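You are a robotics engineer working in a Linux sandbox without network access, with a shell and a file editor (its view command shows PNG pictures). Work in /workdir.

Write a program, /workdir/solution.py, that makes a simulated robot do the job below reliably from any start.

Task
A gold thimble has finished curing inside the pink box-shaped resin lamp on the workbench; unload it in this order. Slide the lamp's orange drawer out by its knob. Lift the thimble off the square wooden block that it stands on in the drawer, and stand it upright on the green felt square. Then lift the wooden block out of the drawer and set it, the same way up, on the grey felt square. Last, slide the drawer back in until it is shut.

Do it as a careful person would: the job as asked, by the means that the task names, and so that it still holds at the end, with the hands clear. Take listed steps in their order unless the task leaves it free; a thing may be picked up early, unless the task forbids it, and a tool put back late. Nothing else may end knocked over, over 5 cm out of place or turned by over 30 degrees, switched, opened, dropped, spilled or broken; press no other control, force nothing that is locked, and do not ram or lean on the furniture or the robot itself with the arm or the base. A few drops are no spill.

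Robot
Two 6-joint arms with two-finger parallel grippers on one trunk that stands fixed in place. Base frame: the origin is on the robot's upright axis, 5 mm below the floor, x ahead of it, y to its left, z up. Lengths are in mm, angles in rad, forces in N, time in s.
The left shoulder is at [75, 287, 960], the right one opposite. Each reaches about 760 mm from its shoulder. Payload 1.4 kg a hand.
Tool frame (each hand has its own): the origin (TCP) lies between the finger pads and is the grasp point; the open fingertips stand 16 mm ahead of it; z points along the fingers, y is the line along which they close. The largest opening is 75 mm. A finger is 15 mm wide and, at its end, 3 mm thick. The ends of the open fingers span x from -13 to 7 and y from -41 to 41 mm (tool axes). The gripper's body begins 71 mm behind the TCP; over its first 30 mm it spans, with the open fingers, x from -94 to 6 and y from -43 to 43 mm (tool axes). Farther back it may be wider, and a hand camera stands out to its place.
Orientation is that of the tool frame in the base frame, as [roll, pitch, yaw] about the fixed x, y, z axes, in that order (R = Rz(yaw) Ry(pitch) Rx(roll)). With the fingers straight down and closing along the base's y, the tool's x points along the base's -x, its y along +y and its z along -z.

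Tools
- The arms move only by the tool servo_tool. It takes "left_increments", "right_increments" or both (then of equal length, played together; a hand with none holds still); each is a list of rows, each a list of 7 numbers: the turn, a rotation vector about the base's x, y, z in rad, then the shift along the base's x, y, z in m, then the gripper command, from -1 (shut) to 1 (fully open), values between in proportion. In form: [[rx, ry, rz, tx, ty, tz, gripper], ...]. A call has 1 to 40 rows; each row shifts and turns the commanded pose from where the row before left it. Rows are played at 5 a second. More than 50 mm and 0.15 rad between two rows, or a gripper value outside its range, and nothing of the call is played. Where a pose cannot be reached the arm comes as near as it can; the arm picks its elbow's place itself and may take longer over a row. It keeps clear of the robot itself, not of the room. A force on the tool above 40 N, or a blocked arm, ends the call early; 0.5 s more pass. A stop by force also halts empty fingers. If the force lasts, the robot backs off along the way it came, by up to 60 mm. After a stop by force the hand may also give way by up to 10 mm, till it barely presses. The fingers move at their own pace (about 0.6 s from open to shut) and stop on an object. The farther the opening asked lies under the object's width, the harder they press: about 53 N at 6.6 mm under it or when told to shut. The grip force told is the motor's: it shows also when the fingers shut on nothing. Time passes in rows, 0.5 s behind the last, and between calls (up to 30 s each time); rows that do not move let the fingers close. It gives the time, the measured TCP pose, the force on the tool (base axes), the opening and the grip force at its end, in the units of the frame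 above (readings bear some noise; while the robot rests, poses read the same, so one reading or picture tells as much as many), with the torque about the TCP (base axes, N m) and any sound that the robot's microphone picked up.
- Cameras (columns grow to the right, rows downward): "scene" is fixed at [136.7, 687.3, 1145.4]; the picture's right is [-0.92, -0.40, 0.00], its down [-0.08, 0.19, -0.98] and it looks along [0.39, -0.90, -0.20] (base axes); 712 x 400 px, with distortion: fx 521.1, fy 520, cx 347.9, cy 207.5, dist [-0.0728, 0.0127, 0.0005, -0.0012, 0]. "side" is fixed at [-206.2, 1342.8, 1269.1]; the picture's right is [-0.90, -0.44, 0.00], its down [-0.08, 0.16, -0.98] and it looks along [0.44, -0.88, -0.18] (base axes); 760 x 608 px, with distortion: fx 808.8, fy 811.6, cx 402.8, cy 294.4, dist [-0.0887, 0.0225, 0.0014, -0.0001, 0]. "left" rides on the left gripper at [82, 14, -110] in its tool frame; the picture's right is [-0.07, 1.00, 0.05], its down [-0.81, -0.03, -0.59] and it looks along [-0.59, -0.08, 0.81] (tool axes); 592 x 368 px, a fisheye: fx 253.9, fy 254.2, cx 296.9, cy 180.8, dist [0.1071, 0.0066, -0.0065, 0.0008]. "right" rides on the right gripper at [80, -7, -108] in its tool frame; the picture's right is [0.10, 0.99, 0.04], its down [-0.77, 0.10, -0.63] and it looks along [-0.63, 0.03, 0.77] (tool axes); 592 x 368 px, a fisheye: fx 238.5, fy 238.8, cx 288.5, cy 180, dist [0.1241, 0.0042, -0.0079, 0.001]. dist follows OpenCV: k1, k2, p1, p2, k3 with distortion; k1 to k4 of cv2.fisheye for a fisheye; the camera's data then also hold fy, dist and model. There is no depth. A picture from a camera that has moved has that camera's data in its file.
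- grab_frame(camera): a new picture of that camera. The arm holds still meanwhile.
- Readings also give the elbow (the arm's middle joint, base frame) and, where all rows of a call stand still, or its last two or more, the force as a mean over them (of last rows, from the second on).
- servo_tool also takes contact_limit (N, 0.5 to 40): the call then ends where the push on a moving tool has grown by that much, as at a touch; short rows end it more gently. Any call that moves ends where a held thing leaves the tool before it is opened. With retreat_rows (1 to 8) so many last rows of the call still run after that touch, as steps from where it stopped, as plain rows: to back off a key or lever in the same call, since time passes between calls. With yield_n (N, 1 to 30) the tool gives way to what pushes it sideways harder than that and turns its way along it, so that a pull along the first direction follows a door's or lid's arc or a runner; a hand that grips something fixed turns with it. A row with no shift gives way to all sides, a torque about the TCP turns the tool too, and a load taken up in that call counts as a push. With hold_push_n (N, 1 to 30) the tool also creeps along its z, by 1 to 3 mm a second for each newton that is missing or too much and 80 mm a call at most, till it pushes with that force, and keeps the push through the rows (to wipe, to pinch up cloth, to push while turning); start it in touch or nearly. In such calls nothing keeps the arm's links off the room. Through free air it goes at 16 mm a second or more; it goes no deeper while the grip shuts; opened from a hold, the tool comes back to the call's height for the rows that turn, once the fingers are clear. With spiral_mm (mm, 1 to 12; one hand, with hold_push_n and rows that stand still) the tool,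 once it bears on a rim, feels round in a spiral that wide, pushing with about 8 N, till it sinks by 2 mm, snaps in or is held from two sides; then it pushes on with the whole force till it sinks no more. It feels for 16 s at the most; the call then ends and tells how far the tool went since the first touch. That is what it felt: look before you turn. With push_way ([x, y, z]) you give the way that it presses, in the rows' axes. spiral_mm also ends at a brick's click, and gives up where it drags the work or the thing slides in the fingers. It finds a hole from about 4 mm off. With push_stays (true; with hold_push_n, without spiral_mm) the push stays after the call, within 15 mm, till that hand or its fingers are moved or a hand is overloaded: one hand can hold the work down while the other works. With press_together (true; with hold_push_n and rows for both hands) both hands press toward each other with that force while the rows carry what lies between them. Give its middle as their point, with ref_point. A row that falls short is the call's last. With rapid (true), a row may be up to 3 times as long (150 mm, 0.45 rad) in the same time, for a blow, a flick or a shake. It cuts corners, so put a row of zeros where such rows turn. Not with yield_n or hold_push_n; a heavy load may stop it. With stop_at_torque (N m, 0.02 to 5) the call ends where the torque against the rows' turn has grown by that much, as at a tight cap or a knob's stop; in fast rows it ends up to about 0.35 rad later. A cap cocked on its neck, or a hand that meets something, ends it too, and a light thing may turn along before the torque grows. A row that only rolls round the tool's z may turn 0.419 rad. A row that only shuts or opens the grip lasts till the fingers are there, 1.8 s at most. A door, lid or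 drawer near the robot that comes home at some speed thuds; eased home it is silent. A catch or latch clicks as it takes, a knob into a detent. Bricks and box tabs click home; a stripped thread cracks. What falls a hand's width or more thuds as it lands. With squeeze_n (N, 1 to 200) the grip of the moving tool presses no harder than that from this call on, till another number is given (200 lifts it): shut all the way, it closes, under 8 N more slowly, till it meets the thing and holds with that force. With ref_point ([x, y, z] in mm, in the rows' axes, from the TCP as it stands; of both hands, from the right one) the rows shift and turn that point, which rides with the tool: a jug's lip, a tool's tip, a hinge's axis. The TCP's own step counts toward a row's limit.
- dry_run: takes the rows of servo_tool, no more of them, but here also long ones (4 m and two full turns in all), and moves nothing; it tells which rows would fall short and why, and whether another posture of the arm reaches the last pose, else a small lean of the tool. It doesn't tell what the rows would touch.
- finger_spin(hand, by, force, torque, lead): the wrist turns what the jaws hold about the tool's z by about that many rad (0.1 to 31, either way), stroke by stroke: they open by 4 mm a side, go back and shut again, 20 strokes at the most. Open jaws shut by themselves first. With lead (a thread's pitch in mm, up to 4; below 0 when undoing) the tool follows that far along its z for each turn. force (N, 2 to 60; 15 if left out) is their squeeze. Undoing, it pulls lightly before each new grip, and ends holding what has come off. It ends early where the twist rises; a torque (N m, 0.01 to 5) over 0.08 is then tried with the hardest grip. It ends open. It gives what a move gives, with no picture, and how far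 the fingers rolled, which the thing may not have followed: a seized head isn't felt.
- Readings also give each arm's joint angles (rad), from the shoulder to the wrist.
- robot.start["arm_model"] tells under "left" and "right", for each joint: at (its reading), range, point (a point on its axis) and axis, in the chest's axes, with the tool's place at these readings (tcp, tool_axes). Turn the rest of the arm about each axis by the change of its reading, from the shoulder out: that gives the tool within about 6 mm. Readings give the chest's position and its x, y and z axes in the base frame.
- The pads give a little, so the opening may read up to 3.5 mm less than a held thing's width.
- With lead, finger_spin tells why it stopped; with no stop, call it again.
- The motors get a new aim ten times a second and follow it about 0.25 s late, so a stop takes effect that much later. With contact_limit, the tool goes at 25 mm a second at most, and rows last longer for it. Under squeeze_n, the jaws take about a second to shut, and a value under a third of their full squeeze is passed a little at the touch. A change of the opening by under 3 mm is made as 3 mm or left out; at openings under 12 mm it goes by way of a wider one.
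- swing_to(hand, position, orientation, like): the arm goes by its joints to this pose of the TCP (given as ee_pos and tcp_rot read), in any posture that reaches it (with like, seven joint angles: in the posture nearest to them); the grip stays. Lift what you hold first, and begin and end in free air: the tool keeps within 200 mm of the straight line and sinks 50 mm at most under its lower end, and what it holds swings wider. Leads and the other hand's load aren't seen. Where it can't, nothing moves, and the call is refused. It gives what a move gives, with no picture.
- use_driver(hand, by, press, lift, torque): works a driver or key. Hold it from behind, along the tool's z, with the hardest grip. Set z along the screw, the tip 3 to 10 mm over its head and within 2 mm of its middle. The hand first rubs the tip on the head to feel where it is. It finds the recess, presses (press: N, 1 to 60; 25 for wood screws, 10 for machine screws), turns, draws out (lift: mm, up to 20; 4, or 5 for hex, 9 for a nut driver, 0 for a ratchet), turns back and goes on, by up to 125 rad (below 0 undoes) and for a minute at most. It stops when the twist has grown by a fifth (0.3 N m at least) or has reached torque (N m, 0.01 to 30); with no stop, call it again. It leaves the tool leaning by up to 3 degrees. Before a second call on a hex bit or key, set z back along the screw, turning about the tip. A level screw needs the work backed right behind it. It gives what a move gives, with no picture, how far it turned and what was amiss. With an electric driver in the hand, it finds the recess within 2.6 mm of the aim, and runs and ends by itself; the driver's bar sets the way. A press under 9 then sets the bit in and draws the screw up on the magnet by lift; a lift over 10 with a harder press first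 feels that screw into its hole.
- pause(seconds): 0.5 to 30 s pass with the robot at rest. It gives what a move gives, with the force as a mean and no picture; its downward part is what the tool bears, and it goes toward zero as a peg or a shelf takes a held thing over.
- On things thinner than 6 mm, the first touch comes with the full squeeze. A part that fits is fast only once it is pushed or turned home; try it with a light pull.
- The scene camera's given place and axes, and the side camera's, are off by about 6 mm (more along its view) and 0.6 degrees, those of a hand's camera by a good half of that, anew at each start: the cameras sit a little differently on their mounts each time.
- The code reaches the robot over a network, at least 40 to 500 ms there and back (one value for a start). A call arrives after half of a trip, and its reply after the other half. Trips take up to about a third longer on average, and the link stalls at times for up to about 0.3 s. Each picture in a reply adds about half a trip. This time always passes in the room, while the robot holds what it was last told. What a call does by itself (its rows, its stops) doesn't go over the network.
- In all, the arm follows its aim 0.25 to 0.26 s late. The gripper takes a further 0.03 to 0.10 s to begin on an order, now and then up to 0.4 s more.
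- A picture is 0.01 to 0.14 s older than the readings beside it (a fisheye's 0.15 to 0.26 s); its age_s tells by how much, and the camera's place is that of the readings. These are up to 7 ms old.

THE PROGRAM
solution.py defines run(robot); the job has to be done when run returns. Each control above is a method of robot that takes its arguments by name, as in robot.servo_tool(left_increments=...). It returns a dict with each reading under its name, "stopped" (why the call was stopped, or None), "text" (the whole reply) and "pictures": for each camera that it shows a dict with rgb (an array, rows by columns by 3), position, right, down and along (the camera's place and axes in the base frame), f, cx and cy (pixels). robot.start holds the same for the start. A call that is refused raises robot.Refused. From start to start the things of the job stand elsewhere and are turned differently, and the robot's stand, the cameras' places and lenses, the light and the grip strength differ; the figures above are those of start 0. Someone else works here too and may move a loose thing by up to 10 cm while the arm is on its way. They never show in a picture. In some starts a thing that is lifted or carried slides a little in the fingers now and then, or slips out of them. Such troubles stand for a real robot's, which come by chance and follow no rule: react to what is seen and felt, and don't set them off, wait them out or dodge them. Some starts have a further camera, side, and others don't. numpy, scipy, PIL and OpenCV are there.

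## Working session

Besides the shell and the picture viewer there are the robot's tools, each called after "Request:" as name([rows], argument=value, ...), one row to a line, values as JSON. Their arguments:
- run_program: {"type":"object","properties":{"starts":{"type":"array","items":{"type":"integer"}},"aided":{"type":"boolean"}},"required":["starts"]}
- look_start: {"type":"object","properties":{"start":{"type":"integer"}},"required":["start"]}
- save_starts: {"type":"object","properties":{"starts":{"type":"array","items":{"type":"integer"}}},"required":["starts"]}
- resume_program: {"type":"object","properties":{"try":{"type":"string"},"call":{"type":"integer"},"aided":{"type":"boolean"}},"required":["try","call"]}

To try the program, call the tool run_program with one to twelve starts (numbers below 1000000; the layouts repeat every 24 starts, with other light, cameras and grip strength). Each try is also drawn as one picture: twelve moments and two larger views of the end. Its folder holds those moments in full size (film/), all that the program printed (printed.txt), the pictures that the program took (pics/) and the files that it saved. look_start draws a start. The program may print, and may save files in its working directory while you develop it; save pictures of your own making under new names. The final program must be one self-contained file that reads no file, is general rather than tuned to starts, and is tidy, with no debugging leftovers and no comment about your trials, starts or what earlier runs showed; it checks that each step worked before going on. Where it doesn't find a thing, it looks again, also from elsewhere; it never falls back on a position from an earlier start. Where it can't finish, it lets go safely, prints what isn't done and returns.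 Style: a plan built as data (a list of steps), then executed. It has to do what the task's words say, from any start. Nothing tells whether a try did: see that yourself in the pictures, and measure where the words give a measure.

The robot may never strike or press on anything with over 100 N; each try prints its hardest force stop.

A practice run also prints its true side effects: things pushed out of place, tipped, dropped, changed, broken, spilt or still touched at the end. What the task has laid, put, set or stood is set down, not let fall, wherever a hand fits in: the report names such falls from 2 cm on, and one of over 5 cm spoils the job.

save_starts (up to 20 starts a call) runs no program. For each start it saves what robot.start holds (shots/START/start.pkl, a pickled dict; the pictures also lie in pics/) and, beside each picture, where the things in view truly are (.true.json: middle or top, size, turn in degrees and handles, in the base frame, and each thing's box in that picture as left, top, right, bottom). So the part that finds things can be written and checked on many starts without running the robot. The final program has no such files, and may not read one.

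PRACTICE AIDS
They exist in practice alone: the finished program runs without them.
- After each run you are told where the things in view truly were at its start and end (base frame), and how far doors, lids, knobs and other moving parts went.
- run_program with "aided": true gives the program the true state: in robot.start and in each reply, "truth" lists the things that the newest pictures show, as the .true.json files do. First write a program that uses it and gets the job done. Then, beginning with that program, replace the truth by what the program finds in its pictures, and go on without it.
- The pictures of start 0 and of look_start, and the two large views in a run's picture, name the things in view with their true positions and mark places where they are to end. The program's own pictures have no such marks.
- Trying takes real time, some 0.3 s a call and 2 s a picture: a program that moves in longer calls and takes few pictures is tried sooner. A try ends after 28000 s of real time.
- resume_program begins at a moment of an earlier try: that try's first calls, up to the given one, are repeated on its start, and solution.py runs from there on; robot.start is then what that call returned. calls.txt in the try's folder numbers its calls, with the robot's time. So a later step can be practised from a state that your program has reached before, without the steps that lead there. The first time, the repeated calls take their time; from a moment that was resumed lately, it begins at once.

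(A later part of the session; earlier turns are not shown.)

View /workdir/m.png

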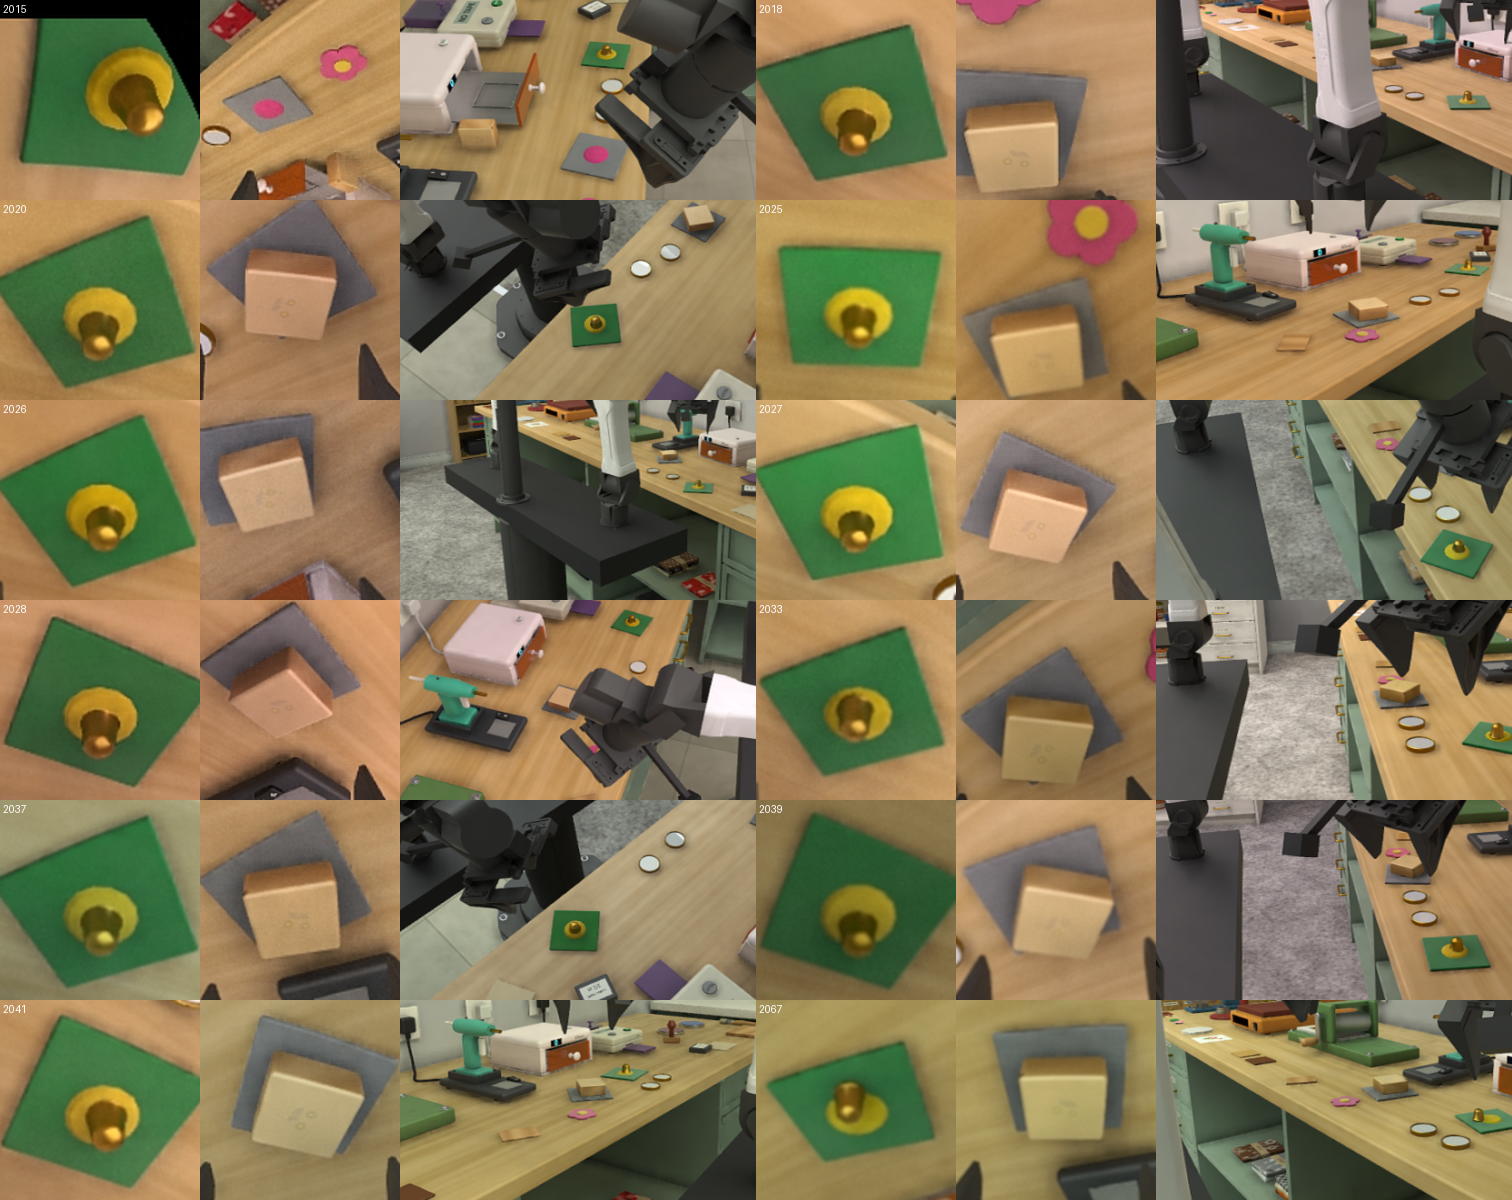

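View /workdir/runs/057_start12015/film.png

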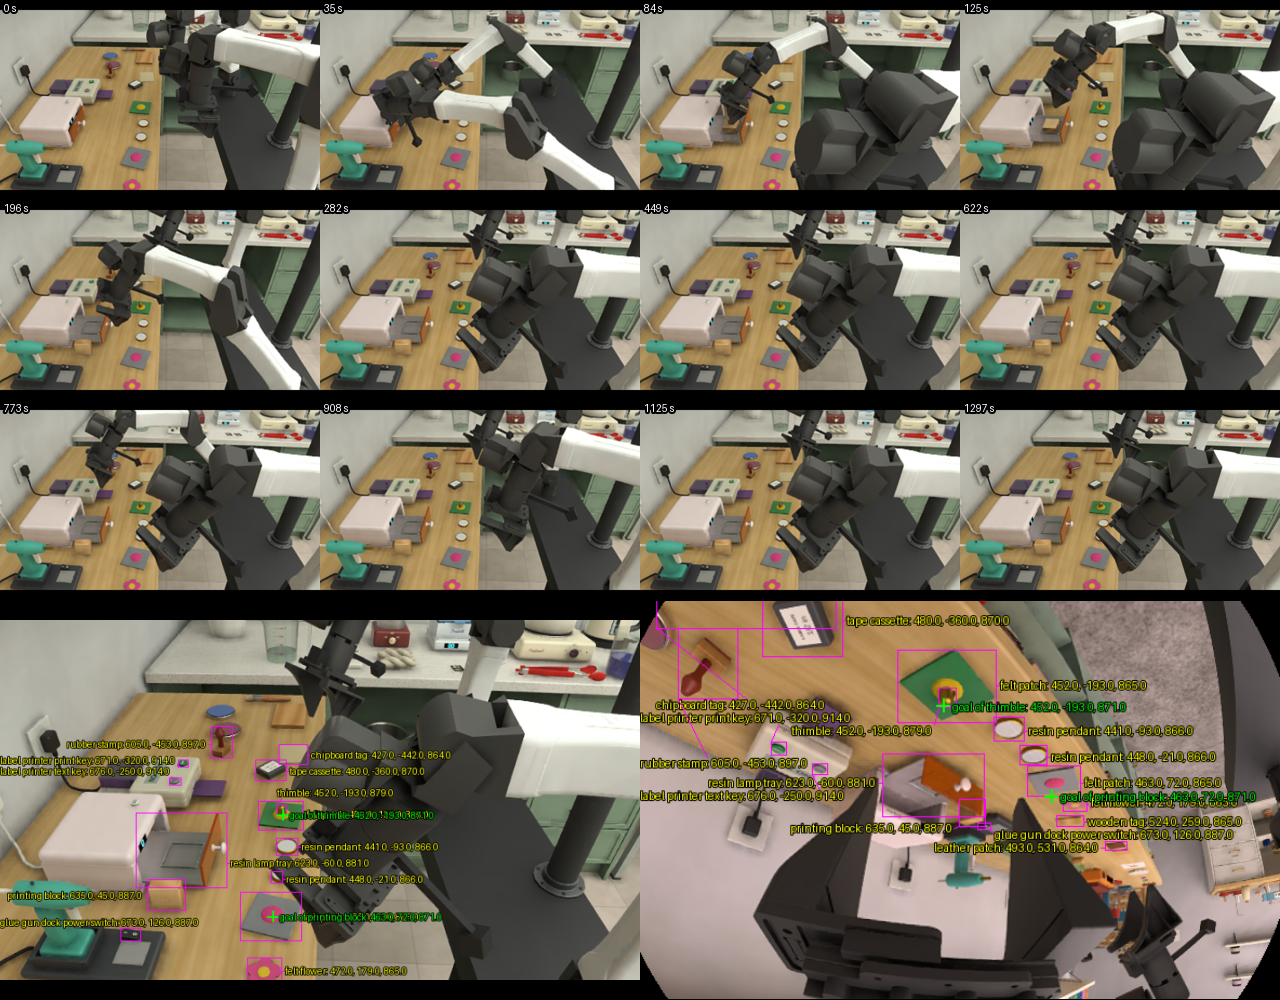

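```bash
cd /workdir && cat src/60_job.py
```

```text
# ---------------------------------------------------------------- the steps

# Places for the left hand to look from, mirrored for the right: position, pitch, yaw.
LOOKOUTS = [((380, 240, 1050), 30, -35), ((400, 200, 1050), 45, -20), ((330, 170, 1050), 18, -10)]
OUT_OF_THE_WAY = ((370, 390, 1050), 25, 10)
SAFE_HEIGHT, VIEW_HEIGHT = 135, 170    # over the bench: of the hands, of a searching camera
VIEW_ANGLE = 26                        # degrees off a camera's axis within which a thing shows whole
STEADY_FORCE = 18                      # N
BENDING = [0.5, 1, 1, 3, 2, 1]         # degrees by which a load may put the joints off their readings
LIFT = 34                              # mm by which a thing is raised off its place
SHUT = 1.5                             # mm of opening under which the drawer counts as shut
ATTEMPTS, FRESH_START = 9, 3           # tries at a step, and after how many of them a held thing is put back


class Job:
    """The steps of the job. Each checks its outcome and raises Failed if it did not come about."""

    def __init__(self, robot):
        readings = dict(robot.start)
        self.left, self.right = Arm(robot, "left", readings), Arm(robot, "right", readings)
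        self.scene = Scene(robot, {"left": self.left, "right": self.right})
        self.rested_at, self.taken_at = None, {}

    # moving

    def hand(self, arm):
        return self.scene.pose(arm.name)

    def joints_near(self, arm, goal):
        """Joint readings for a pose, with the fingers raised as far as it takes to reach there."""
        hinge = unit(np.cross(goal.position - arm.shoulder, Z))
        for lean in range(0, 51, 2):
            leaning = Pose(goal.position, turn(hinge * lean * DEG) @ goal.axes)
            joints, spare = self.scene.joints_for(arm, leaning)
            if spare > LEAST_TRAVEL:
                return joints
        raise Failed(f"the {arm.name} hand cannot reach there")

    def go(self, arm, *goals, stride=25):
        arm.move([self.joints_near(arm, goal) for goal in goals], stride)

    def settle(self, arm, goal):
        """Go the last millimetres, and again if the joints stick short of the pose or slip past it."""
        self.go(arm, goal, stride=4)
        for beyond in (0, 6):
            miss = goal.position - self.hand(arm).position
            if np.linalg.norm(miss) > 3:
                self.go(arm, goal.moved(miss.clip(-beyond, beyond)), stride=4)

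    def park(self, arm, place=LOOKOUTS[0]):
        """Raise a hand clear of everything and take it to one of its waiting places."""
        (x, y, z), pitch, yaw = place
        start, goal = self.hand(arm), Pose((x, y * arm.side, z), hand_axes(pitch, yaw * arm.side))
        rise = max(0, self.scene.belief["bench"][0] + SAFE_HEIGHT - start.position[2])
        if arm.name not in self.scene.carrier.values():
            arm.asked_opening = WIDE_OPEN
        self.go(arm, start.moved(Z * rise - X * rise / 4), goal, stride=30)
        arm.trim(self.joints_near(arm, goal))

    def approach(self, arm, name, goal, standoffs):
        """Come up to a pose in a thing's frame, looking again from each stand-off (back, up)."""
        scene = self.scene
        for back, up in standoffs:
            for _ in range(3):
                aim = scene.pose(name) @ goal
                self.go(arm, stand_off(aim, back, up), stride=20)
                self.see(arm, name, "drawer", "lamp", FELTS.get(name))
                if name in FELTS and name not in scene.found:
                    raise Failed(f"the {name} has not been seen yet")
                if np.linalg.norm((scene.pose(name) @ goal).position - aim.position) < 25:
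                    break
                if (back, up) != standoffs[0]:
                    raise Failed(f"the {name} has moved")
        aim, start = scene.pose(name) @ goal, self.hand(arm)
        self.go(arm, aim.toward(start, min(0.5, 8 / np.linalg.norm(aim.position - start.position))), stride=7)
        scene.look(arm)
        if np.linalg.norm((scene.pose(name) @ goal).position - self.hand(arm).position) > 20:
            raise Failed(f"the hand did not get to the {name}")
        self.settle(arm, scene.pose(name) @ goal)

    def holding(self, arm, name):
        low, high = GRIPS[name]["widths"]
        return low < arm.read("grip_width") < high

    def check_hold(self, arm, name):
        if not self.holding(arm, name):
            raise Failed(f"the {name} is not between the fingers")

    def close_on(self, arm, name):
        arm.grip(0, squeeze_n=GRIPS[name]["squeeze"])
        if abs(arm.read("grip_width") - NEST_RIM_WIDTH) < 5:
            arm.grip(WIDE_OPEN)
            self.settle(arm, self.hand(arm).moved(Z * 8))
            arm.grip(0)
        self.check_hold(arm, name)

    # looking

    def see(self, arm, *names):
        """Take a picture, which has to show at least one of these things."""
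        if self.scene.look(arm).sighted.isdisjoint(names):
            raise Failed(f"the {names[0]} is not to be seen")

    def survey(self, *needed):
        """Look from the free hands, from one place after another, till these things have been seen."""
        missing = set(needed)
        for lookout in LOOKOUTS:
            for arm in (self.left, self.right):
                if arm.name not in self.scene.carrier.values():
                    self.park(arm, lookout)
                    missing -= self.scene.look(arm).sighted
                    if lookout is not LOOKOUTS[0]:
                        self.park(arm)
            if not missing:
                return
        raise Failed("not found: " + ", ".join(sorted(missing)))

    def nearer_arm(self, spot):
        return min(self.scene.arms.values(), key=lambda arm: np.linalg.norm(spot - arm.shoulder))

    def look_down(self, arm, spot, swing):
        """Look at a spot from as near as there is room for the hand and a steep, full view for its camera."""
        scene, solids, outward = self.scene, Solids(self.scene), (spot - arm.shoulder) * (X + Y)
        foot = arm.shoulder * (X + Y) + unit(outward) * np.clip(np.linalg.norm(outward), 300, 580) + Z * solids.bench
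        frame = Pose(foot, turn(Z * (heading(outward) + swing) * DEG))
        for back, up in product(range(20, 121, 20), range(90, 161, 10)):
            pose = scene.pose(arm.name, joints=self.joints_near(arm, frame @ Pose((-back, 0, up), hand_axes(15, 0))))
            eye = pose @ arm.camera_place
            in_view = unit(spot - eye) @ pose.axes @ arm.camera_aim > np.cos(VIEW_ANGLE * DEG)
            if in_view and eye[2] > foot[2] + VIEW_HEIGHT and not solids.crowding(arm, pose.moved(-10 * Z), 100, [])[0]:
                break
        self.go(arm, pose)
        return scene.look(arm)

    def view_from_above(self, name):
        spot = self.scene.pose(name).position
        arm = self.nearer_arm(spot)
        view = self.look_down(arm, spot, 0)
        self.park(arm)
        return view

    def examine(self, name, spot):
        """Look round a spot from three sides; if the thing shows from all of them, note how it lies."""
        scene, arm, aim, views, votes = self.scene, self.nearer_arm(spot), spot, [], []
        for swing, radius in ((0, 50), (-40, 15), (40, 15)):
            views.append(self.look_down(arm, aim, swing))
            scores, poses = zip(*views[-1].guesses(name, aim, radius))
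            if max(scores) < GLIMPSED[name]:
                break
            votes.append(scores)
            aim = poses[np.argmax(scores)].position
        self.park(arm)
        if len(votes) < 3:
            return False
        score, pose = common_block(views, spot) if name == "block" else likeliest(zip(np.mean(votes, 0), poses))
        if score < FOUND[name]:
            return False
        scene.put(name, scene.landing(name, pose.position, -Z, 0)[1], pose, [5, 5, 2, 2, 2, 10])
        scene.found.add(name)
        scene.lost.discard(name)
        return True

    def search(self, name):
        """Find a lost thing: where it was last, or else wherever the lookouts show something like it."""
        self.scene.lost.add(name)
        last = self.scene.pose(name).position
        if self.examine(name, last):
            return
        for lookout, arm in product(LOOKOUTS, (self.left, self.right)):
            self.park(arm, lookout)
            score, pose = likeliest(self.scene.look(arm).guesses(name, last, 130))
            self.park(arm)
            if score > GLIMPSED[name] and self.examine(name, pose.position):
                return
        raise Failed(f"the {name} is not to be found")

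    # the drawer

    def steady_lamp(self):
        """Hold the lamp down with the left hand, since it stands loose."""
        scene, arm = self.scene, self.left
        arm.asked_opening = 0
        self.approach(arm, "lamp", plan_rest(scene, arm), [(80, 45), (10, 16)])
        height = arm.pose().position[2]
        arm.press(-Z * 2)
        if arm.pose().position[2] < height - 12:
            raise Failed("the hand does not rest on the lamp")
        arm.press(-Z * STEADY_FORCE)
        scene.loosen("left joints", BENDING)
        scene.look(arm)
        self.rested_at = scene.relative(arm.name, "lamp").position[:2]

    def take_knob(self, opening, present):
        """Get a grasp on the knob that suits the way to this opening."""
        arm, grasp = self.right, plan_knob_grasp(self.scene, self.right, opening, present)
        if grasp is not present:
            if present:
                self.let_go(arm)
            arm.asked_opening = GRIPS["knob"]["opening"]
            self.approach(arm, "drawer", grasp, [(60, 60), (22, 22)])
            self.close_on(arm, "knob")
        return grasp

    def stroke(self, length, stride):
        """Draw the held knob out by about this much; gives how far the drawer is seen to have gone."""
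        scene, arm = self.scene, self.right
        slide, hand, lamp = scene.slide, self.hand(arm), scene.pose("lamp")
        arm.play([arm.command.moved(-length * lamp.axes[:, 0])], stride)
        drawn = (hand.position - self.hand(arm).position) @ lamp.axes[:, 0]
        scene.belief = scene.belief.reset("slide", slide + drawn, abs(drawn) / 2 + 1)
        scene.loosen("lamp", [abs(drawn) / 2, 3, 2])
        self.see(arm, "drawer")
        scene.look(self.left)
        self.check_hold(arm, "knob")
        if np.linalg.norm(scene.relative(self.left.name, "lamp").position[:2] - self.rested_at) > 20:
            raise Failed("the lamp goes along with the drawer")
        return np.sign(length) * (scene.slide - slide)

    def slide_to(self, opening):
        """Slide the drawer to an opening, or to its outer stop if that comes a little sooner."""
        sense = np.sign(opening - self.scene.slide)
        for longest in [25] + [40] * 9:
            way = sense * (opening - self.scene.slide)
            if way < 2:
                return
            gone = self.stroke(sense * np.clip(way if way < 22 else way - 10, 4, longest), stride=6)
            if sense > 0 and self.scene.slide > opening - (12 if gone < 2 else 3):
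                return
        raise Failed("the drawer does not slide")

    def ease_home(self):
        """Push the drawer in, slowly at the end, till it goes no farther."""
        self.slide_to(min(6, self.scene.slide))
        for _ in range(4):
            gone = self.stroke(-4 - max(self.scene.slide, 0), stride=0.6)
            if self.scene.slide < -0.5 or gone < 0.7 and self.scene.slide < SHUT:
                return

    def slide_drawer(self, *openings):
        """Take the knob and slide the drawer to these openings while the other hand steadies the lamp."""
        scene, arm, grasp = self.scene, self.right, None
        self.steady_lamp()
        for opening in openings:
            grasp = self.take_knob(opening, grasp)
            if opening > 0:
                self.slide_to(opening)
            else:
                self.ease_home()
        self.let_go(arm)
        self.park(arm)
        self.let_go(self.left)
        scene.loosen("slide", 4)
        scene.loosen("lamp", [4, 3, 1])
        scene.look(self.left)
        self.park(self.left)
        scene.look(self.left)

    def open_drawer(self):
        self.slide_drawer(FULLY_OUT, plan_opening(self.scene, FELTS))
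        if self.scene.slide < JUST_OUT - 6:
            raise Failed("the drawer is not out")

    def shut_drawer(self):
        self.slide_drawer(min(HALF_OUT, self.scene.slide), 0)
        if self.scene.slide > SHUT:
            raise Failed("the drawer is not shut")

    # the thimble and the block

    def grasp(self, name):
        """Close a hand on a thing. For one that lies on its side, the fingertips go right down to its support."""
        scene = self.scene
        arm, grasp = plan_grasp(scene, name)
        self.park(self.right if arm is self.left else self.left, OUT_OF_THE_WAY)
        arm.asked_opening = GRIPS[name]["opening"]
        height = (scene.pose(name) @ grasp).position[2] - scene.belief["bench"][0]
        self.go(arm, stand_off(scene.pose(name) @ grasp, 40, SAFE_HEIGHT + 10 - height))
        self.approach(arm, name, grasp, [(40, 75), (10, 36)])
        if lying(scene.pose(name)):
            self.go(arm, self.hand(arm).moved(-Z * 5), stride=2)
        self.close_on(arm, name)
        return arm

    def pick(self, name):
        """Grasp a thing and lift it. One that cannot be grasped has to be looked for anew."""
        scene = self.scene
        try:
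            arm = self.grasp(name)
        except Failed:
            scene.lost.add(name)
            raise
        scene.put(name, arm.name, scene.pose(name), [2, 2, 2, 4, 4, 4])
        self.taken_at[name] = self.hand(arm)
        self.go(arm, self.hand(arm).moved(Z * LIFT), stride=10)
        self.check_hold(arm, name)
        scene.look(arm)

    def place(self, name):
        """Carry the held thing to its felt, set it down there and draw the hand back."""
        scene, felt = self.scene, FELTS[name]
        arm = scene.arms[scene.carrier[name]]
        opening = min(WIDE_OPEN, arm.read("grip_width") + 14)
        for up, from_afar in ((LIFT + 4, True), (25, False), (-3, False)):
            aim, goal = scene.pose(felt).position, plan_set_down(scene, arm, name, opening, from_afar).moved(Z * up)
            if from_afar:
                self.go(arm, *plan_route(scene, arm, name, goal), stride=14)
            else:
                self.go(arm, goal, stride=6)
            self.check_hold(arm, name)
            if felt not in scene.look(arm).sighted and up > 0:
                self.survey(felt)
            if np.linalg.norm(scene.pose(felt).position - aim) > 15:
                raise Failed(f"the {felt} has moved")
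        arm.grip(opening)
        pose = scene.pose(name)
        scene.put(name, "bench", Pose(pose.position, turn(Z * heading(pose.axes[:, 0]) * DEG)), [4, 4, 2, 2, 2, 4])
        self.go(arm, self.hand(arm).moved(Z * 40 - X * 8), stride=8)
        if not (scene.look(arm).shows_upright(name) and self.on_felt(name)):
            scene.lost.add(name)
        self.park(arm)
        scene.look(arm)

    def on_felt(self, name):
        pose = self.scene.relative(name, FELTS[name])
        return abs(pose.position[:2]).max() < 32 and pose.position[2] < 14 and pose.axes[2, 2] > np.cos(15 * DEG)

    def transfer(self, name):
        """Take a thing from wherever it is to its felt."""
        scene = self.scene
        if name in scene.lost:
            self.search(name)
        if scene.carrier[name] not in scene.arms:
            opening = plan_opening(scene, [name])
            if scene.slide > opening + 6 or scene.carrier[name] == "drawer" and scene.slide < JUST_OUT - 8:
                self.slide_drawer(opening)
            self.pick(name)
        self.place(name)
        if name in scene.lost:
            self.search(name)
        if not self.on_felt(name):
            raise Failed(f"the {name} does not stand on the {FELTS[name]}")

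    def centre(self, name, tolerance, opening):
        """Set a thing down anew if it is too far off its felt's middle, with the drawer at most this far out."""
        scene = self.scene
        if name not in scene.lost and scene.carrier[name] not in scene.arms:
            self.view_from_above(name)
        miss = np.linalg.norm(scene.relative(name, FELTS[name]).position - Z * PATCH[1][2])
        if name in scene.lost or miss > tolerance:
            if scene.slide > opening + 10:
                self.slide_drawer(opening)
            self.transfer(name)

    def confirm(self, name):
        """See that a thing still stands on its felt, and put it back if not."""
        scene = self.scene
        if scene.carrier[name] not in scene.arms:
            if not (self.view_from_above(name).shows_upright(name) and self.on_felt(name)):
                self.search(name)
        if not self.on_felt(name):
            self.transfer(name)

    def confirm_way_up(self):
        """See that the block's top, which bears stains of resin, is still its top."""
        scene, view = self.scene, self.view_from_above("block")
        top = view.camera(scene.belief).inverse() @ scene.pose("block") @ Pose(Z * BLOCK[1][2])
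        if "block" not in view.sighted or not view.picture.stained(top):
            raise Failed("the block's stained face is not seen on top")

    # after trouble

    def let_go(self, arm):
        """Take a hand off whatever it presses on or grips."""
        if arm.resting_joints is not None:
            arm.press(np.zeros(3))
            self.scene.loosen(f"{arm.name} joints", BENDING)
        elif arm.asked_opening == 0:
            arm.grip(arm.read("grip_width") + 19)
        self.go(arm, stand_off(self.hand(arm), 15, 35), stride=10)

    def withdraw(self, arm, keep):
        """Get a hand clear. What it still holds is kept aloft, or else put back where it was taken."""
        scene = self.scene
        for name in [name for name in scene.carrier if scene.carrier[name] == arm.name]:
            arm.grip(0)
            if self.holding(arm, name):
                rise = scene.belief["bench"][0] + ALOFT - scene.pose(name).position[2]
                self.go(arm, self.hand(arm).moved(Z * rise), stride=10)
                if keep:
                    return
                self.go(arm, self.taken_at[name].moved(Z * 70), self.taken_at[name], stride=8)
            scene.put(name, "bench", scene.pose(name), 1)
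            scene.lost.add(name)
        if self.hand(arm).position[2] < scene.belief["bench"][0] + SAFE_HEIGHT:
            self.let_go(arm)
        self.park(arm)
        scene.loosen("slide", 5)
        scene.look(arm)


PLAN = [
    ("find the lamp and the felts", Job.survey, ("drawer", "green felt", "grey felt")),
    ("slide the drawer out", Job.open_drawer, ()),
    ("stand the thimble on the green felt", Job.transfer, ("thimble",)),
    ("move the thimble inward if it is at its felt's edge", Job.centre, ("thimble", 28, FULLY_OUT)),
    ("set the block on the grey felt", Job.transfer, ("block",)),
    ("move the block inward if it is at its felt's edge", Job.centre, ("block", 15, HALF_OUT)),
    ("slide the drawer shut", Job.shut_drawer, ()),
    ("see that the thimble still stands on its felt", Job.confirm, ("thimble",)),
    ("see that the block is still on its felt", Job.confirm, ("block",)),
    ("see that the block is the same way up", Job.confirm_way_up, ()),
]


def succeeds(robot, words, step, *arguments):
    try:
        step(*arguments)
    except (Failed, robot.Refused) as trouble:
        print(f"Trouble with '{words}': {trouble}")
        return False
    return True


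def run(robot):
    job = Job(robot)
    for index, (words, step, arguments) in enumerate(PLAN):
        for attempt in range(1, ATTEMPTS + 1):
            if succeeds(robot, words, step, job, *arguments):
                print(f"Done: {words}")
                break
            for arm in (job.right, job.left):
                succeeds(robot, f"get the {arm.name} hand clear", job.withdraw, arm, attempt % FRESH_START > 0)
        else:
            print("Not done: " + "; ".join(entry[0] for entry in PLAN[index:]))
            return
```

```bash
cd /workdir && cat src/40_scene.py
```

```text
# ---------------------------------------------------------------- where things are

PIXEL = 1 / 250    # rad
SUPPORTS = [("block", BLOCK), ("drawer", TRAY), ("green felt", PATCH), ("grey felt", PATCH), ("bench", BENCH)]
# Scores of a thing's outline: that call for a closer look, and that three views together have to reach.
GLIMPSED, FOUND = {"thimble": 0.375, "block": 0.225}, {"thimble": 0.5, "block": 0.33}
BLOCK_IN_PLACE = 0.3       # score at which the block counts as seen where it is expected
UPRIGHT_IN_DOUBT = 0.03    # score by which a thimble has to look more like lying than like standing
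THIMBLE_POSTURES = [np.eye(3)] + [turn(Z * yaw * DEG) @ turn(Y * LYING_TILT * DEG) for yaw in range(0, 360, 20)]


class Belief:
    """A Gaussian over named groups of numbers (mm and degrees)."""

    def __init__(self, slots, mean, spread):
        self.slots, self.mean, self.spread = slots, mean, spread

    @classmethod
    def of(cls, deviations):
        ends = np.cumsum([len(values) for values in deviations.values()])
        slots = dict(zip(deviations, np.split(np.arange(ends[-1]), ends[:-1])))
        return cls(slots, np.zeros(ends[-1]), np.diag(np.concatenate(list(deviations.values())) ** 2.0))

    def __getitem__(self, name):
        return self.mean[self.slots[name]]

    def deviations(self, name):
        return np.sqrt(np.diag(self.spread)[self.slots[name]])

    def at(self, mean):
        return Belief(self.slots, mean, self.spread)

    def reset(self, name, values, deviations):
        """This belief with one group set anew."""
        slot, mean, spread = self.slots[name], self.mean.copy(), self.spread.copy()
        spread[slot] = spread[:, slot] = 0
        mean[slot], spread[slot, slot] = values, np.square(deviations)
        return Belief(self.slots, mean, spread)

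    def loosened(self, name, deviations):
        """This belief with one group less certain."""
        slot, spread = self.slots[name], self.spread.copy()
        spread[slot, slot] += np.square(deviations)
        return Belief(self.slots, self.mean, spread)


def edge_misses(shape, points, slopes, outline):
    """Pair outline points with a shape's edges: their offsets and distances in pixels, and the offsets' slopes."""
    first, second = shape.edges(points)
    rays, outward = outline[:, 0], outline[:, 1]
    normals = np.cross(points[first], points[second])
    lengths = np.linalg.norm(normals, axis=1) + 1e-9
    normals /= lengths[:, None]
    offsets = rays @ normals.T
    beyond = np.maximum(rays @ np.cross(unit(points[first]), normals).T,
                        rays @ np.cross(normals, unit(points[second])).T).clip(0)
    gaps, skew = np.hypot(offsets, beyond) / PIXEL, 1 - outward @ normals.T
    edge = (gaps + 60 * (skew - 0.15).clip(0)).argmin(1)
    pairs = np.arange(len(rays)), edge
    rows = (np.einsum("spc,pc->ps", slopes[:, first[edge]], np.cross(points[second[edge]], rays))
            + np.einsum("spc,pc->ps", slopes[:, second[edge]], np.cross(rays, points[first[edge]])))
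    return offsets[pairs] / PIXEL, gaps[pairs], rows / lengths[edge, None] / PIXEL


def fit(prior, groups, shape, seen, outline):
    """Kalman update that lays a shape on an outline. `seen` gives its points in the camera's axes for a belief.

    Returns the new belief, how many outline points agree with it, and how surprising it is.
    """
    free = np.concatenate([prior.slots[name] for name in groups])
    firmness = np.linalg.inv(prior.spread[np.ix_(free, free)])
    carry = prior.spread[:, free] @ firmness
    change = np.zeros(len(free))
    for tolerances in ((30, 20), (12, 8, 5), (4, 3, 2), (1.5, 1.5, 1.5)):
        base, mean = change, prior.mean + carry @ change
        points = seen(prior.at(mean))
        slopes = np.array([(seen(prior.at(mean + 0.01 * nudge)) - points) / 0.01 for nudge in np.eye(len(mean))[free]])
        for tolerance in tolerances:
            offsets, gaps, rows = edge_misses(shape, points + np.tensordot(change - base, slopes, 1), slopes, outline)
            weights = 1 / (1 + (gaps / tolerance) ** 2) ** 2 / (tolerance * max(1.5, len(outline) / 50))
            total = firmness + rows.T @ (rows * weights[:, None])
            change = change - np.linalg.solve(total, firmness @ change + rows.T @ (weights * offsets))
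    spread = prior.spread + carry @ (np.linalg.inv(total) - prior.spread[np.ix_(free, free)]) @ carry.T
    belief = Belief(prior.slots, prior.mean + carry @ change, (spread + spread.T) / 2)
    return belief, int((gaps < 1.3).sum()), change @ firmness @ change


class Scene:
    """Where the things are, and how far each hand and its camera are off their readings."""

    PLAY = [0.12, 0.12, 0.12, 0.25, 0.35, 0.35]
    ANYWHERE = [150, 150, 40]

    def __init__(self, robot, arms):
        self.robot, self.arms = robot, arms
        deviations = {"bench": [40], "lamp": self.ANYWHERE, "slide": [1], "green felt": self.ANYWHERE,
                      "grey felt": self.ANYWHERE, "block": [2, 2, 0.5, 0.1, 0.1, 2],
                      "thimble": [6, 6, 0.5, 0.1, 0.1, 0.1], "thimble size": [6, 6]}
        for name in arms:
            deviations.update({f"{name} joints": [1, 2.5, 2.5, 2.5, 2.5, 3.5], f"{name} sag": [1, 1, 1],
                               f"{name} play": self.PLAY, f"{name} mount": [3, 2.5, 3, 0.35, 0.35, 0.35]})
        self.belief = Belief.of(deviations)
        self.belief.mean[self.belief.slots["bench"]] = robot.start["chest position"][2] - 100
        self.carrier = {"thimble": "drawer", "block": "drawer"}
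        self.seat = {"thimble": Pose(NEST + Z * BLOCK[1][2]), "block": Pose(NEST)}
        self.found, self.lost = set(), set()
        self.looked_from = {name: arm.joints() for name, arm in arms.items()}

    @property
    def slide(self):
        return self.belief["slide"][0]

    def joint_error(self, arm, joints, belief):
        points = arm.chain.links(joints)[1]
        levers = np.linalg.norm((points[5] - points[1:4])[:, :2], axis=1) / 300
        sag = np.r_[0, belief[f"{arm.name} sag"] * levers, 0, 0]
        return (belief[f"{arm.name} joints"] + belief[f"{arm.name} play"] + sag) * DEG

    def joints_for(self, arm, goal):
        """What the joints have to read for the hand to be truly at a pose, and how much travel they have to spare."""
        true, reached = arm.chain.solve(goal)
        joints = true - self.joint_error(arm, true - self.joint_error(arm, true, self.belief), self.belief)
        spare = np.minimum(joints - arm.chain.limits[0], arm.chain.limits[1] - joints).min()
        return joints, min(spare, joints[2] - STRAIGHTEST_ELBOW) if reached else 0

    def pose(self, name, belief=None, joints=None):
        """The frame of a thing or a hand."""
        belief = belief or self.belief
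        if name in self.arms:
            arm = self.arms[name]
            joints = arm.joints() if joints is None else joints
            return arm.chain.pose(joints + self.joint_error(arm, joints, belief))
        if name == "bench":
            return Pose(Z * belief["bench"])
        if name == "drawer":
            return self.pose("lamp", belief) @ Pose(-X * belief["slide"])
        values = belief[name]
        if name in self.carrier:
            seat, carrier = self.seat[name], self.pose(self.carrier[name], belief, joints)
            return carrier @ Pose(seat.position + values[:3], turn(values[3:] * DEG) @ seat.axes)
        return Pose(np.r_[values[:2], belief["bench"]], turn(Z * values[2] * DEG))

    def relative(self, name, frame):
        return self.pose(frame).inverse() @ self.pose(name)

    def groups(self, name):
        """The groups of the belief that the frame of a thing or a hand hangs on."""
        if name in self.arms:
            return [f"{name} {part}" for part in ("joints", "sag", "play", "mount")]
        if name in self.carrier:
            return [name, "thimble size"] + self.groups(self.carrier[name])
        return ["bench", "lamp", "slide"] if name == "drawer" else ["bench", name]

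    def put(self, name, carrier, pose, deviations):
        """From now on the thing rides, at this pose, with a hand or the drawer, or rests on the bench."""
        self.carrier[name], self.seat[name] = carrier, self.pose(carrier).inverse() @ pose
        self.belief = self.belief.reset(name, 0, deviations)

    def loosen(self, name, deviations):
        self.belief = self.belief.loosened(name, deviations)

    def landing(self, name, origin, ray, height, overhang=0):
        """Where a ray meets the middle of a thing that rests on something, and what carries the thing there."""
        for support, (low, high) in SUPPORTS:
            frame = self.pose(support)
            spot = origin + ray * (frame.position[2] + high[2] + height - origin[2]) / min(ray[2], -1e-3)
            local = (frame.inverse() @ spot)[:2]
            if support != name and (local + overhang > low[:2]).all() and (local - overhang < high[:2]).all():
                break
        return spot, "drawer" if "drawer" in (support, self.carrier.get(support)) else "bench"

    def look(self, arm):
        """Take a picture with a hand's camera and learn from it."""
        view = View(self, arm, Picture(self.robot.grab_frame(camera=arm.name)["pictures"][arm.name], arm.pose()))
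        self.belief = self.belief.reset(f"{arm.name} play", 0, self.PLAY)
        self.loosen(f"{arm.name} joints", 0.3 * np.sqrt(abs(view.joints - self.looked_from[arm.name])))
        self.looked_from[arm.name] = view.joints
        for name in ("lamp", "green felt", "grey felt"):
            self.loosen(name, [0.7, 0.7, 0.2])
        for name, carrier in self.carrier.items():
            self.loosen(name, [1.5, 0.3, 1.5, 1, 3, 1] if carrier in self.arms else [0.5, 0.5, 0, 0, 0, 0.5])
        self.loosen("slide", 0.5)
        view.learn()
        self.found |= view.sighted
        return view


class View:
    """One picture's evidence about the scene."""

    def __init__(self, scene, arm, picture):
        self.scene, self.arm, self.picture, self.joints = scene, arm, picture, arm.joints()
        self.sighted = set()
        self.drawer = None    # its frame in the camera's axes, which ties this view to others

    def mount(self, belief):
        error, mount = belief[f"{self.arm.name} mount"], self.picture.mount
        return Pose(mount.position + error[:3], turn(error[3:] * DEG) @ mount.axes)

    def camera(self, belief):
        return self.scene.pose(self.arm.name, belief, self.joints) @ self.mount(belief)

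    def seen(self, name, belief, points=None, pose=None):
        """Points of a thing in the camera's axes."""
        points = SHAPES[name].points if points is None else points
        if name == "thimble":
            points = points * (1 + belief["thimble size"][[0, 0, 1]] / 100)
        return self.camera(belief).inverse() @ (pose or self.scene.pose(name, belief, self.joints)) @ points

    def around(self, name, margin):
        """Mask of the picture within a margin (mm) of where a thing should be."""
        points = SHAPES[name].points
        box = corners(points.min(0) - margin, points.max(0) + margin)
        return self.picture.covered(self.seen(name, self.scene.belief, box))

    def match(self, name, outline, prior=None, least=20, share=0.5):
        """Take an outline for this thing if it fits, and learn from it."""
        if len(outline) < least:
            return False
        groups = dict.fromkeys(self.scene.groups(self.arm.name) + self.scene.groups(name))
        belief, agreeing, surprise = fit(prior or self.scene.belief, groups, SHAPES[name],
                                         lambda belief: self.seen(name, belief), outline)
        good = agreeing >= max(least, share * len(outline)) and surprise < 45
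        if good:
            self.scene.belief = belief
            self.sighted.add(name)
        return good

    def spot(self, outline, height):
        """Where an outline's middle is if it is at this height over the bench; None if that is out of the work area."""
        camera = self.camera(self.scene.belief)
        ray = camera.axes @ outline[:, 0].sum(0)
        if ray[2] < 0:
            spot = camera.position + ray * (self.scene.belief["bench"][0] + height - camera.position[2]) / ray[2]
            if 250 < spot[0] < 850 and abs(spot[1]) < 480:
                return spot
        return None

    def locate(self, name, group, outlines, height, share):
        """Find a thing that stands on the bench: where it was, or else wherever it is now."""
        scene, outlines = self.scene, list(outlines)
        if name in scene.found and any(self.match(name, outline) for outline in outlines):
            return True
        for outline in outlines:
            spot = self.spot(outline, height)
            if spot is not None:
                start = scene.belief[group] + np.r_[(spot - scene.pose(name).position)[:2], 0]
                prior = scene.belief.reset(group, start, scene.ANYWHERE).loosened("slide", 10 * (name == "drawer"))
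                if self.match(name, outline, prior, 26, share):
                    return True
        return False

    def learn_mount(self):
        """Correct the camera's place on the hand by the outline of the empty fingers."""
        opening = self.arm.read("grip_width")
        if opening < 30 or self.arm.asked_opening < 30:
            return
        shape, scene = fingers(opening), self.scene
        points = self.mount(scene.belief).inverse() @ shape.points
        near = grown(np.any([self.picture.covered(half) for half in np.split(points, 2)], 0), 14)
        outline = self.picture.outline(self.picture.dark, ~near, holes=True)
        if len(outline) > 60:
            belief, agreeing, surprise = fit(scene.belief, [f"{self.arm.name} mount"], shape,
                                             lambda belief: self.mount(belief).inverse() @ shape.points, outline)
            if agreeing > 90 and surprise < 45:
                scene.belief = belief

    def thimble_guesses(self, near, radius):
        """For each posture, how well the thimble's outline shows round a gold patch near a place, and its pose.

        At the edge of a support, the outline's size tells whether the thimble is on it or behind it.
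        """
        scene, picture, camera = self.scene, self.picture, self.camera(self.scene.belief)

        def posed(pixel, level, axes):
            ray = camera.axes @ picture.rays(pixel)[0]
            middle = camera.position + ray * (level - camera.position[2]) / min(ray[2], -1e-3)
            return Pose(middle - 9.5 * axes[:, 2], axes)

        def guess(pixel, level, axes):
            score, shift = picture.best_rim(self.seen("thimble", scene.belief, pose=posed(pixel, level, axes)))
            pose = posed(pixel + shift, level, axes)
            return score + UPRIGHT_IN_DOUBT * (not lying(pose)), pose

        patches = [[(0, None)] * len(THIMBLE_POSTURES)]
        for region in regions(closed(picture.gold, 3), 40):
            pixel = np.argwhere(region).mean(0)[::-1].copy()
            ray = camera.axes @ picture.rays(pixel)[0]
            landings = [scene.landing("thimble", camera.position, ray, 9.5, overhang)[0] for overhang in (-6, 12)]
            for level in {round(spot[2], 1) for spot in landings}:
                upright = posed(pixel, level, np.eye(3))
                if np.linalg.norm(upright.position - near) < 4 * radius:
                    cover = picture.covered(self.seen("thimble", scene.belief, pose=upright))
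                    if (cover & region).sum() > 0.25 * (cover | region).sum():
                        patches.append([guess(pixel, level, axes) for axes in THIMBLE_POSTURES])
        return max(patches, key=lambda guesses: max(score for score, _ in guesses))

    def block_scores(self, positions, axes):
        to_camera = self.drawer @ self.scene.pose("drawer").inverse()
        return self.picture.block_scores(to_camera @ positions, to_camera.axes @ axes)

    def block_guess(self, pose, deviations, count, others=()):
        """How well the block's edges show at best near a pose, in this view and any others, and its pose there."""
        to_lamp, random = self.scene.pose("lamp").inverse(), np.random.default_rng(0)
        changes = random.normal(size=(count, 6)) * deviations
        for step in (4, 2.5, 1.5, 0.8, 0.4, 0):
            positions = pose.position + changes[:, :3]
            axes = Rotation.from_rotvec(changes[:, 3:] * DEG).as_matrix() @ pose.axes
            scores = np.mean([view.block_scores(positions, axes) for view in (self, *others)], 0)
            scores *= (to_lamp @ positions)[:, 0] < HOUSING[0][0]
            best = np.argsort(0.004 * ((changes / deviations) ** 2).sum(1) - scores)[:40]
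            guess = scores[best[0]], Pose(positions[best[0]], axes[best[0]])
            changes = changes[best].repeat(20, 0) + random.normal(size=(800, 6)) * np.minimum(step, deviations / 2)
        return guess

    def guesses(self, name, near, radius, others=()):
        """(Score, pose) for each posture, upright first, that a thing may have within about this radius of a place."""
        if name == "thimble":
            return self.thimble_guesses(near, radius)
        foot = Pose(self.scene.landing(name, near, -Z, 1)[0])
        return [self.block_guess(foot, np.array([radius, radius, min(radius / 15, 4), 2, 2, 90]), 400 * radius, others)]

    def shows_upright(self, name):
        """Whether a thing is seen where it should be, and looks upright."""
        scores = [score for score, _ in self.guesses(name, self.scene.pose(name).position, 8)]
        return name in self.sighted and np.argmax(scores) == 0

    def learn_block(self, hidden):
        deviations = np.hypot(self.scene.belief.deviations("block"), [2, 2, 1, 0.3, 0.3, 1])
        score, pose = self.block_guess(self.scene.pose("block"), deviations, 800)
        if score > BLOCK_IN_PLACE:
            region = self.picture.covered(self.seen("block", self.scene.belief, pose=pose))
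            self.match("block", self.picture.outline(region, hidden), least=12)

    def learn(self):
        scene, picture = self.scene, self.picture
        self.learn_mount()
        self.locate("drawer", "lamp", picture.drawers(), KNOB[2], share=0.65)
        for name in ("green felt", "grey felt"):
            self.locate(name, name, picture.felts(name, self.around("block", 3)), PATCH[1][2], share=0.78)
        if "drawer" in self.sighted | scene.found:
            any(self.match("lamp", outline, least=12) for outline in picture.displays(self.around("lamp", 40)))
        hidden = picture.dark | grown(picture.orange, 3)
        in_the_open = ["bench"] + ["drawer"] * bool(scene.slide > 60)
        if scene.carrier["thimble"] in in_the_open + [self.arm.name] and "thimble" not in scene.lost:
            near = self.around("thimble", 8)
            for region in regions(picture.gold & near, 40, 1):
                self.match("thimble", picture.outline(region, hidden | ~near, channels=[2]), least=12)
        self.drawer = self.camera(scene.belief).inverse() @ scene.pose("drawer")
        if scene.carrier["block"] in in_the_open and "block" not in scene.lost:
            self.learn_block(hidden | self.around("thimble", 2))


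def likeliest(guesses):
    return max(guesses, key=lambda guess: guess[0])


def common_block(views, near):
    """The one guess at the block that suits all these views best; in a single view other boxes look like it."""
    places = [near] + [likeliest(view.guesses("block", near, 50))[1].position for view in views]
    return likeliest(views[0].guesses("block", place, 15, views[1:])[0] for place in places)
```

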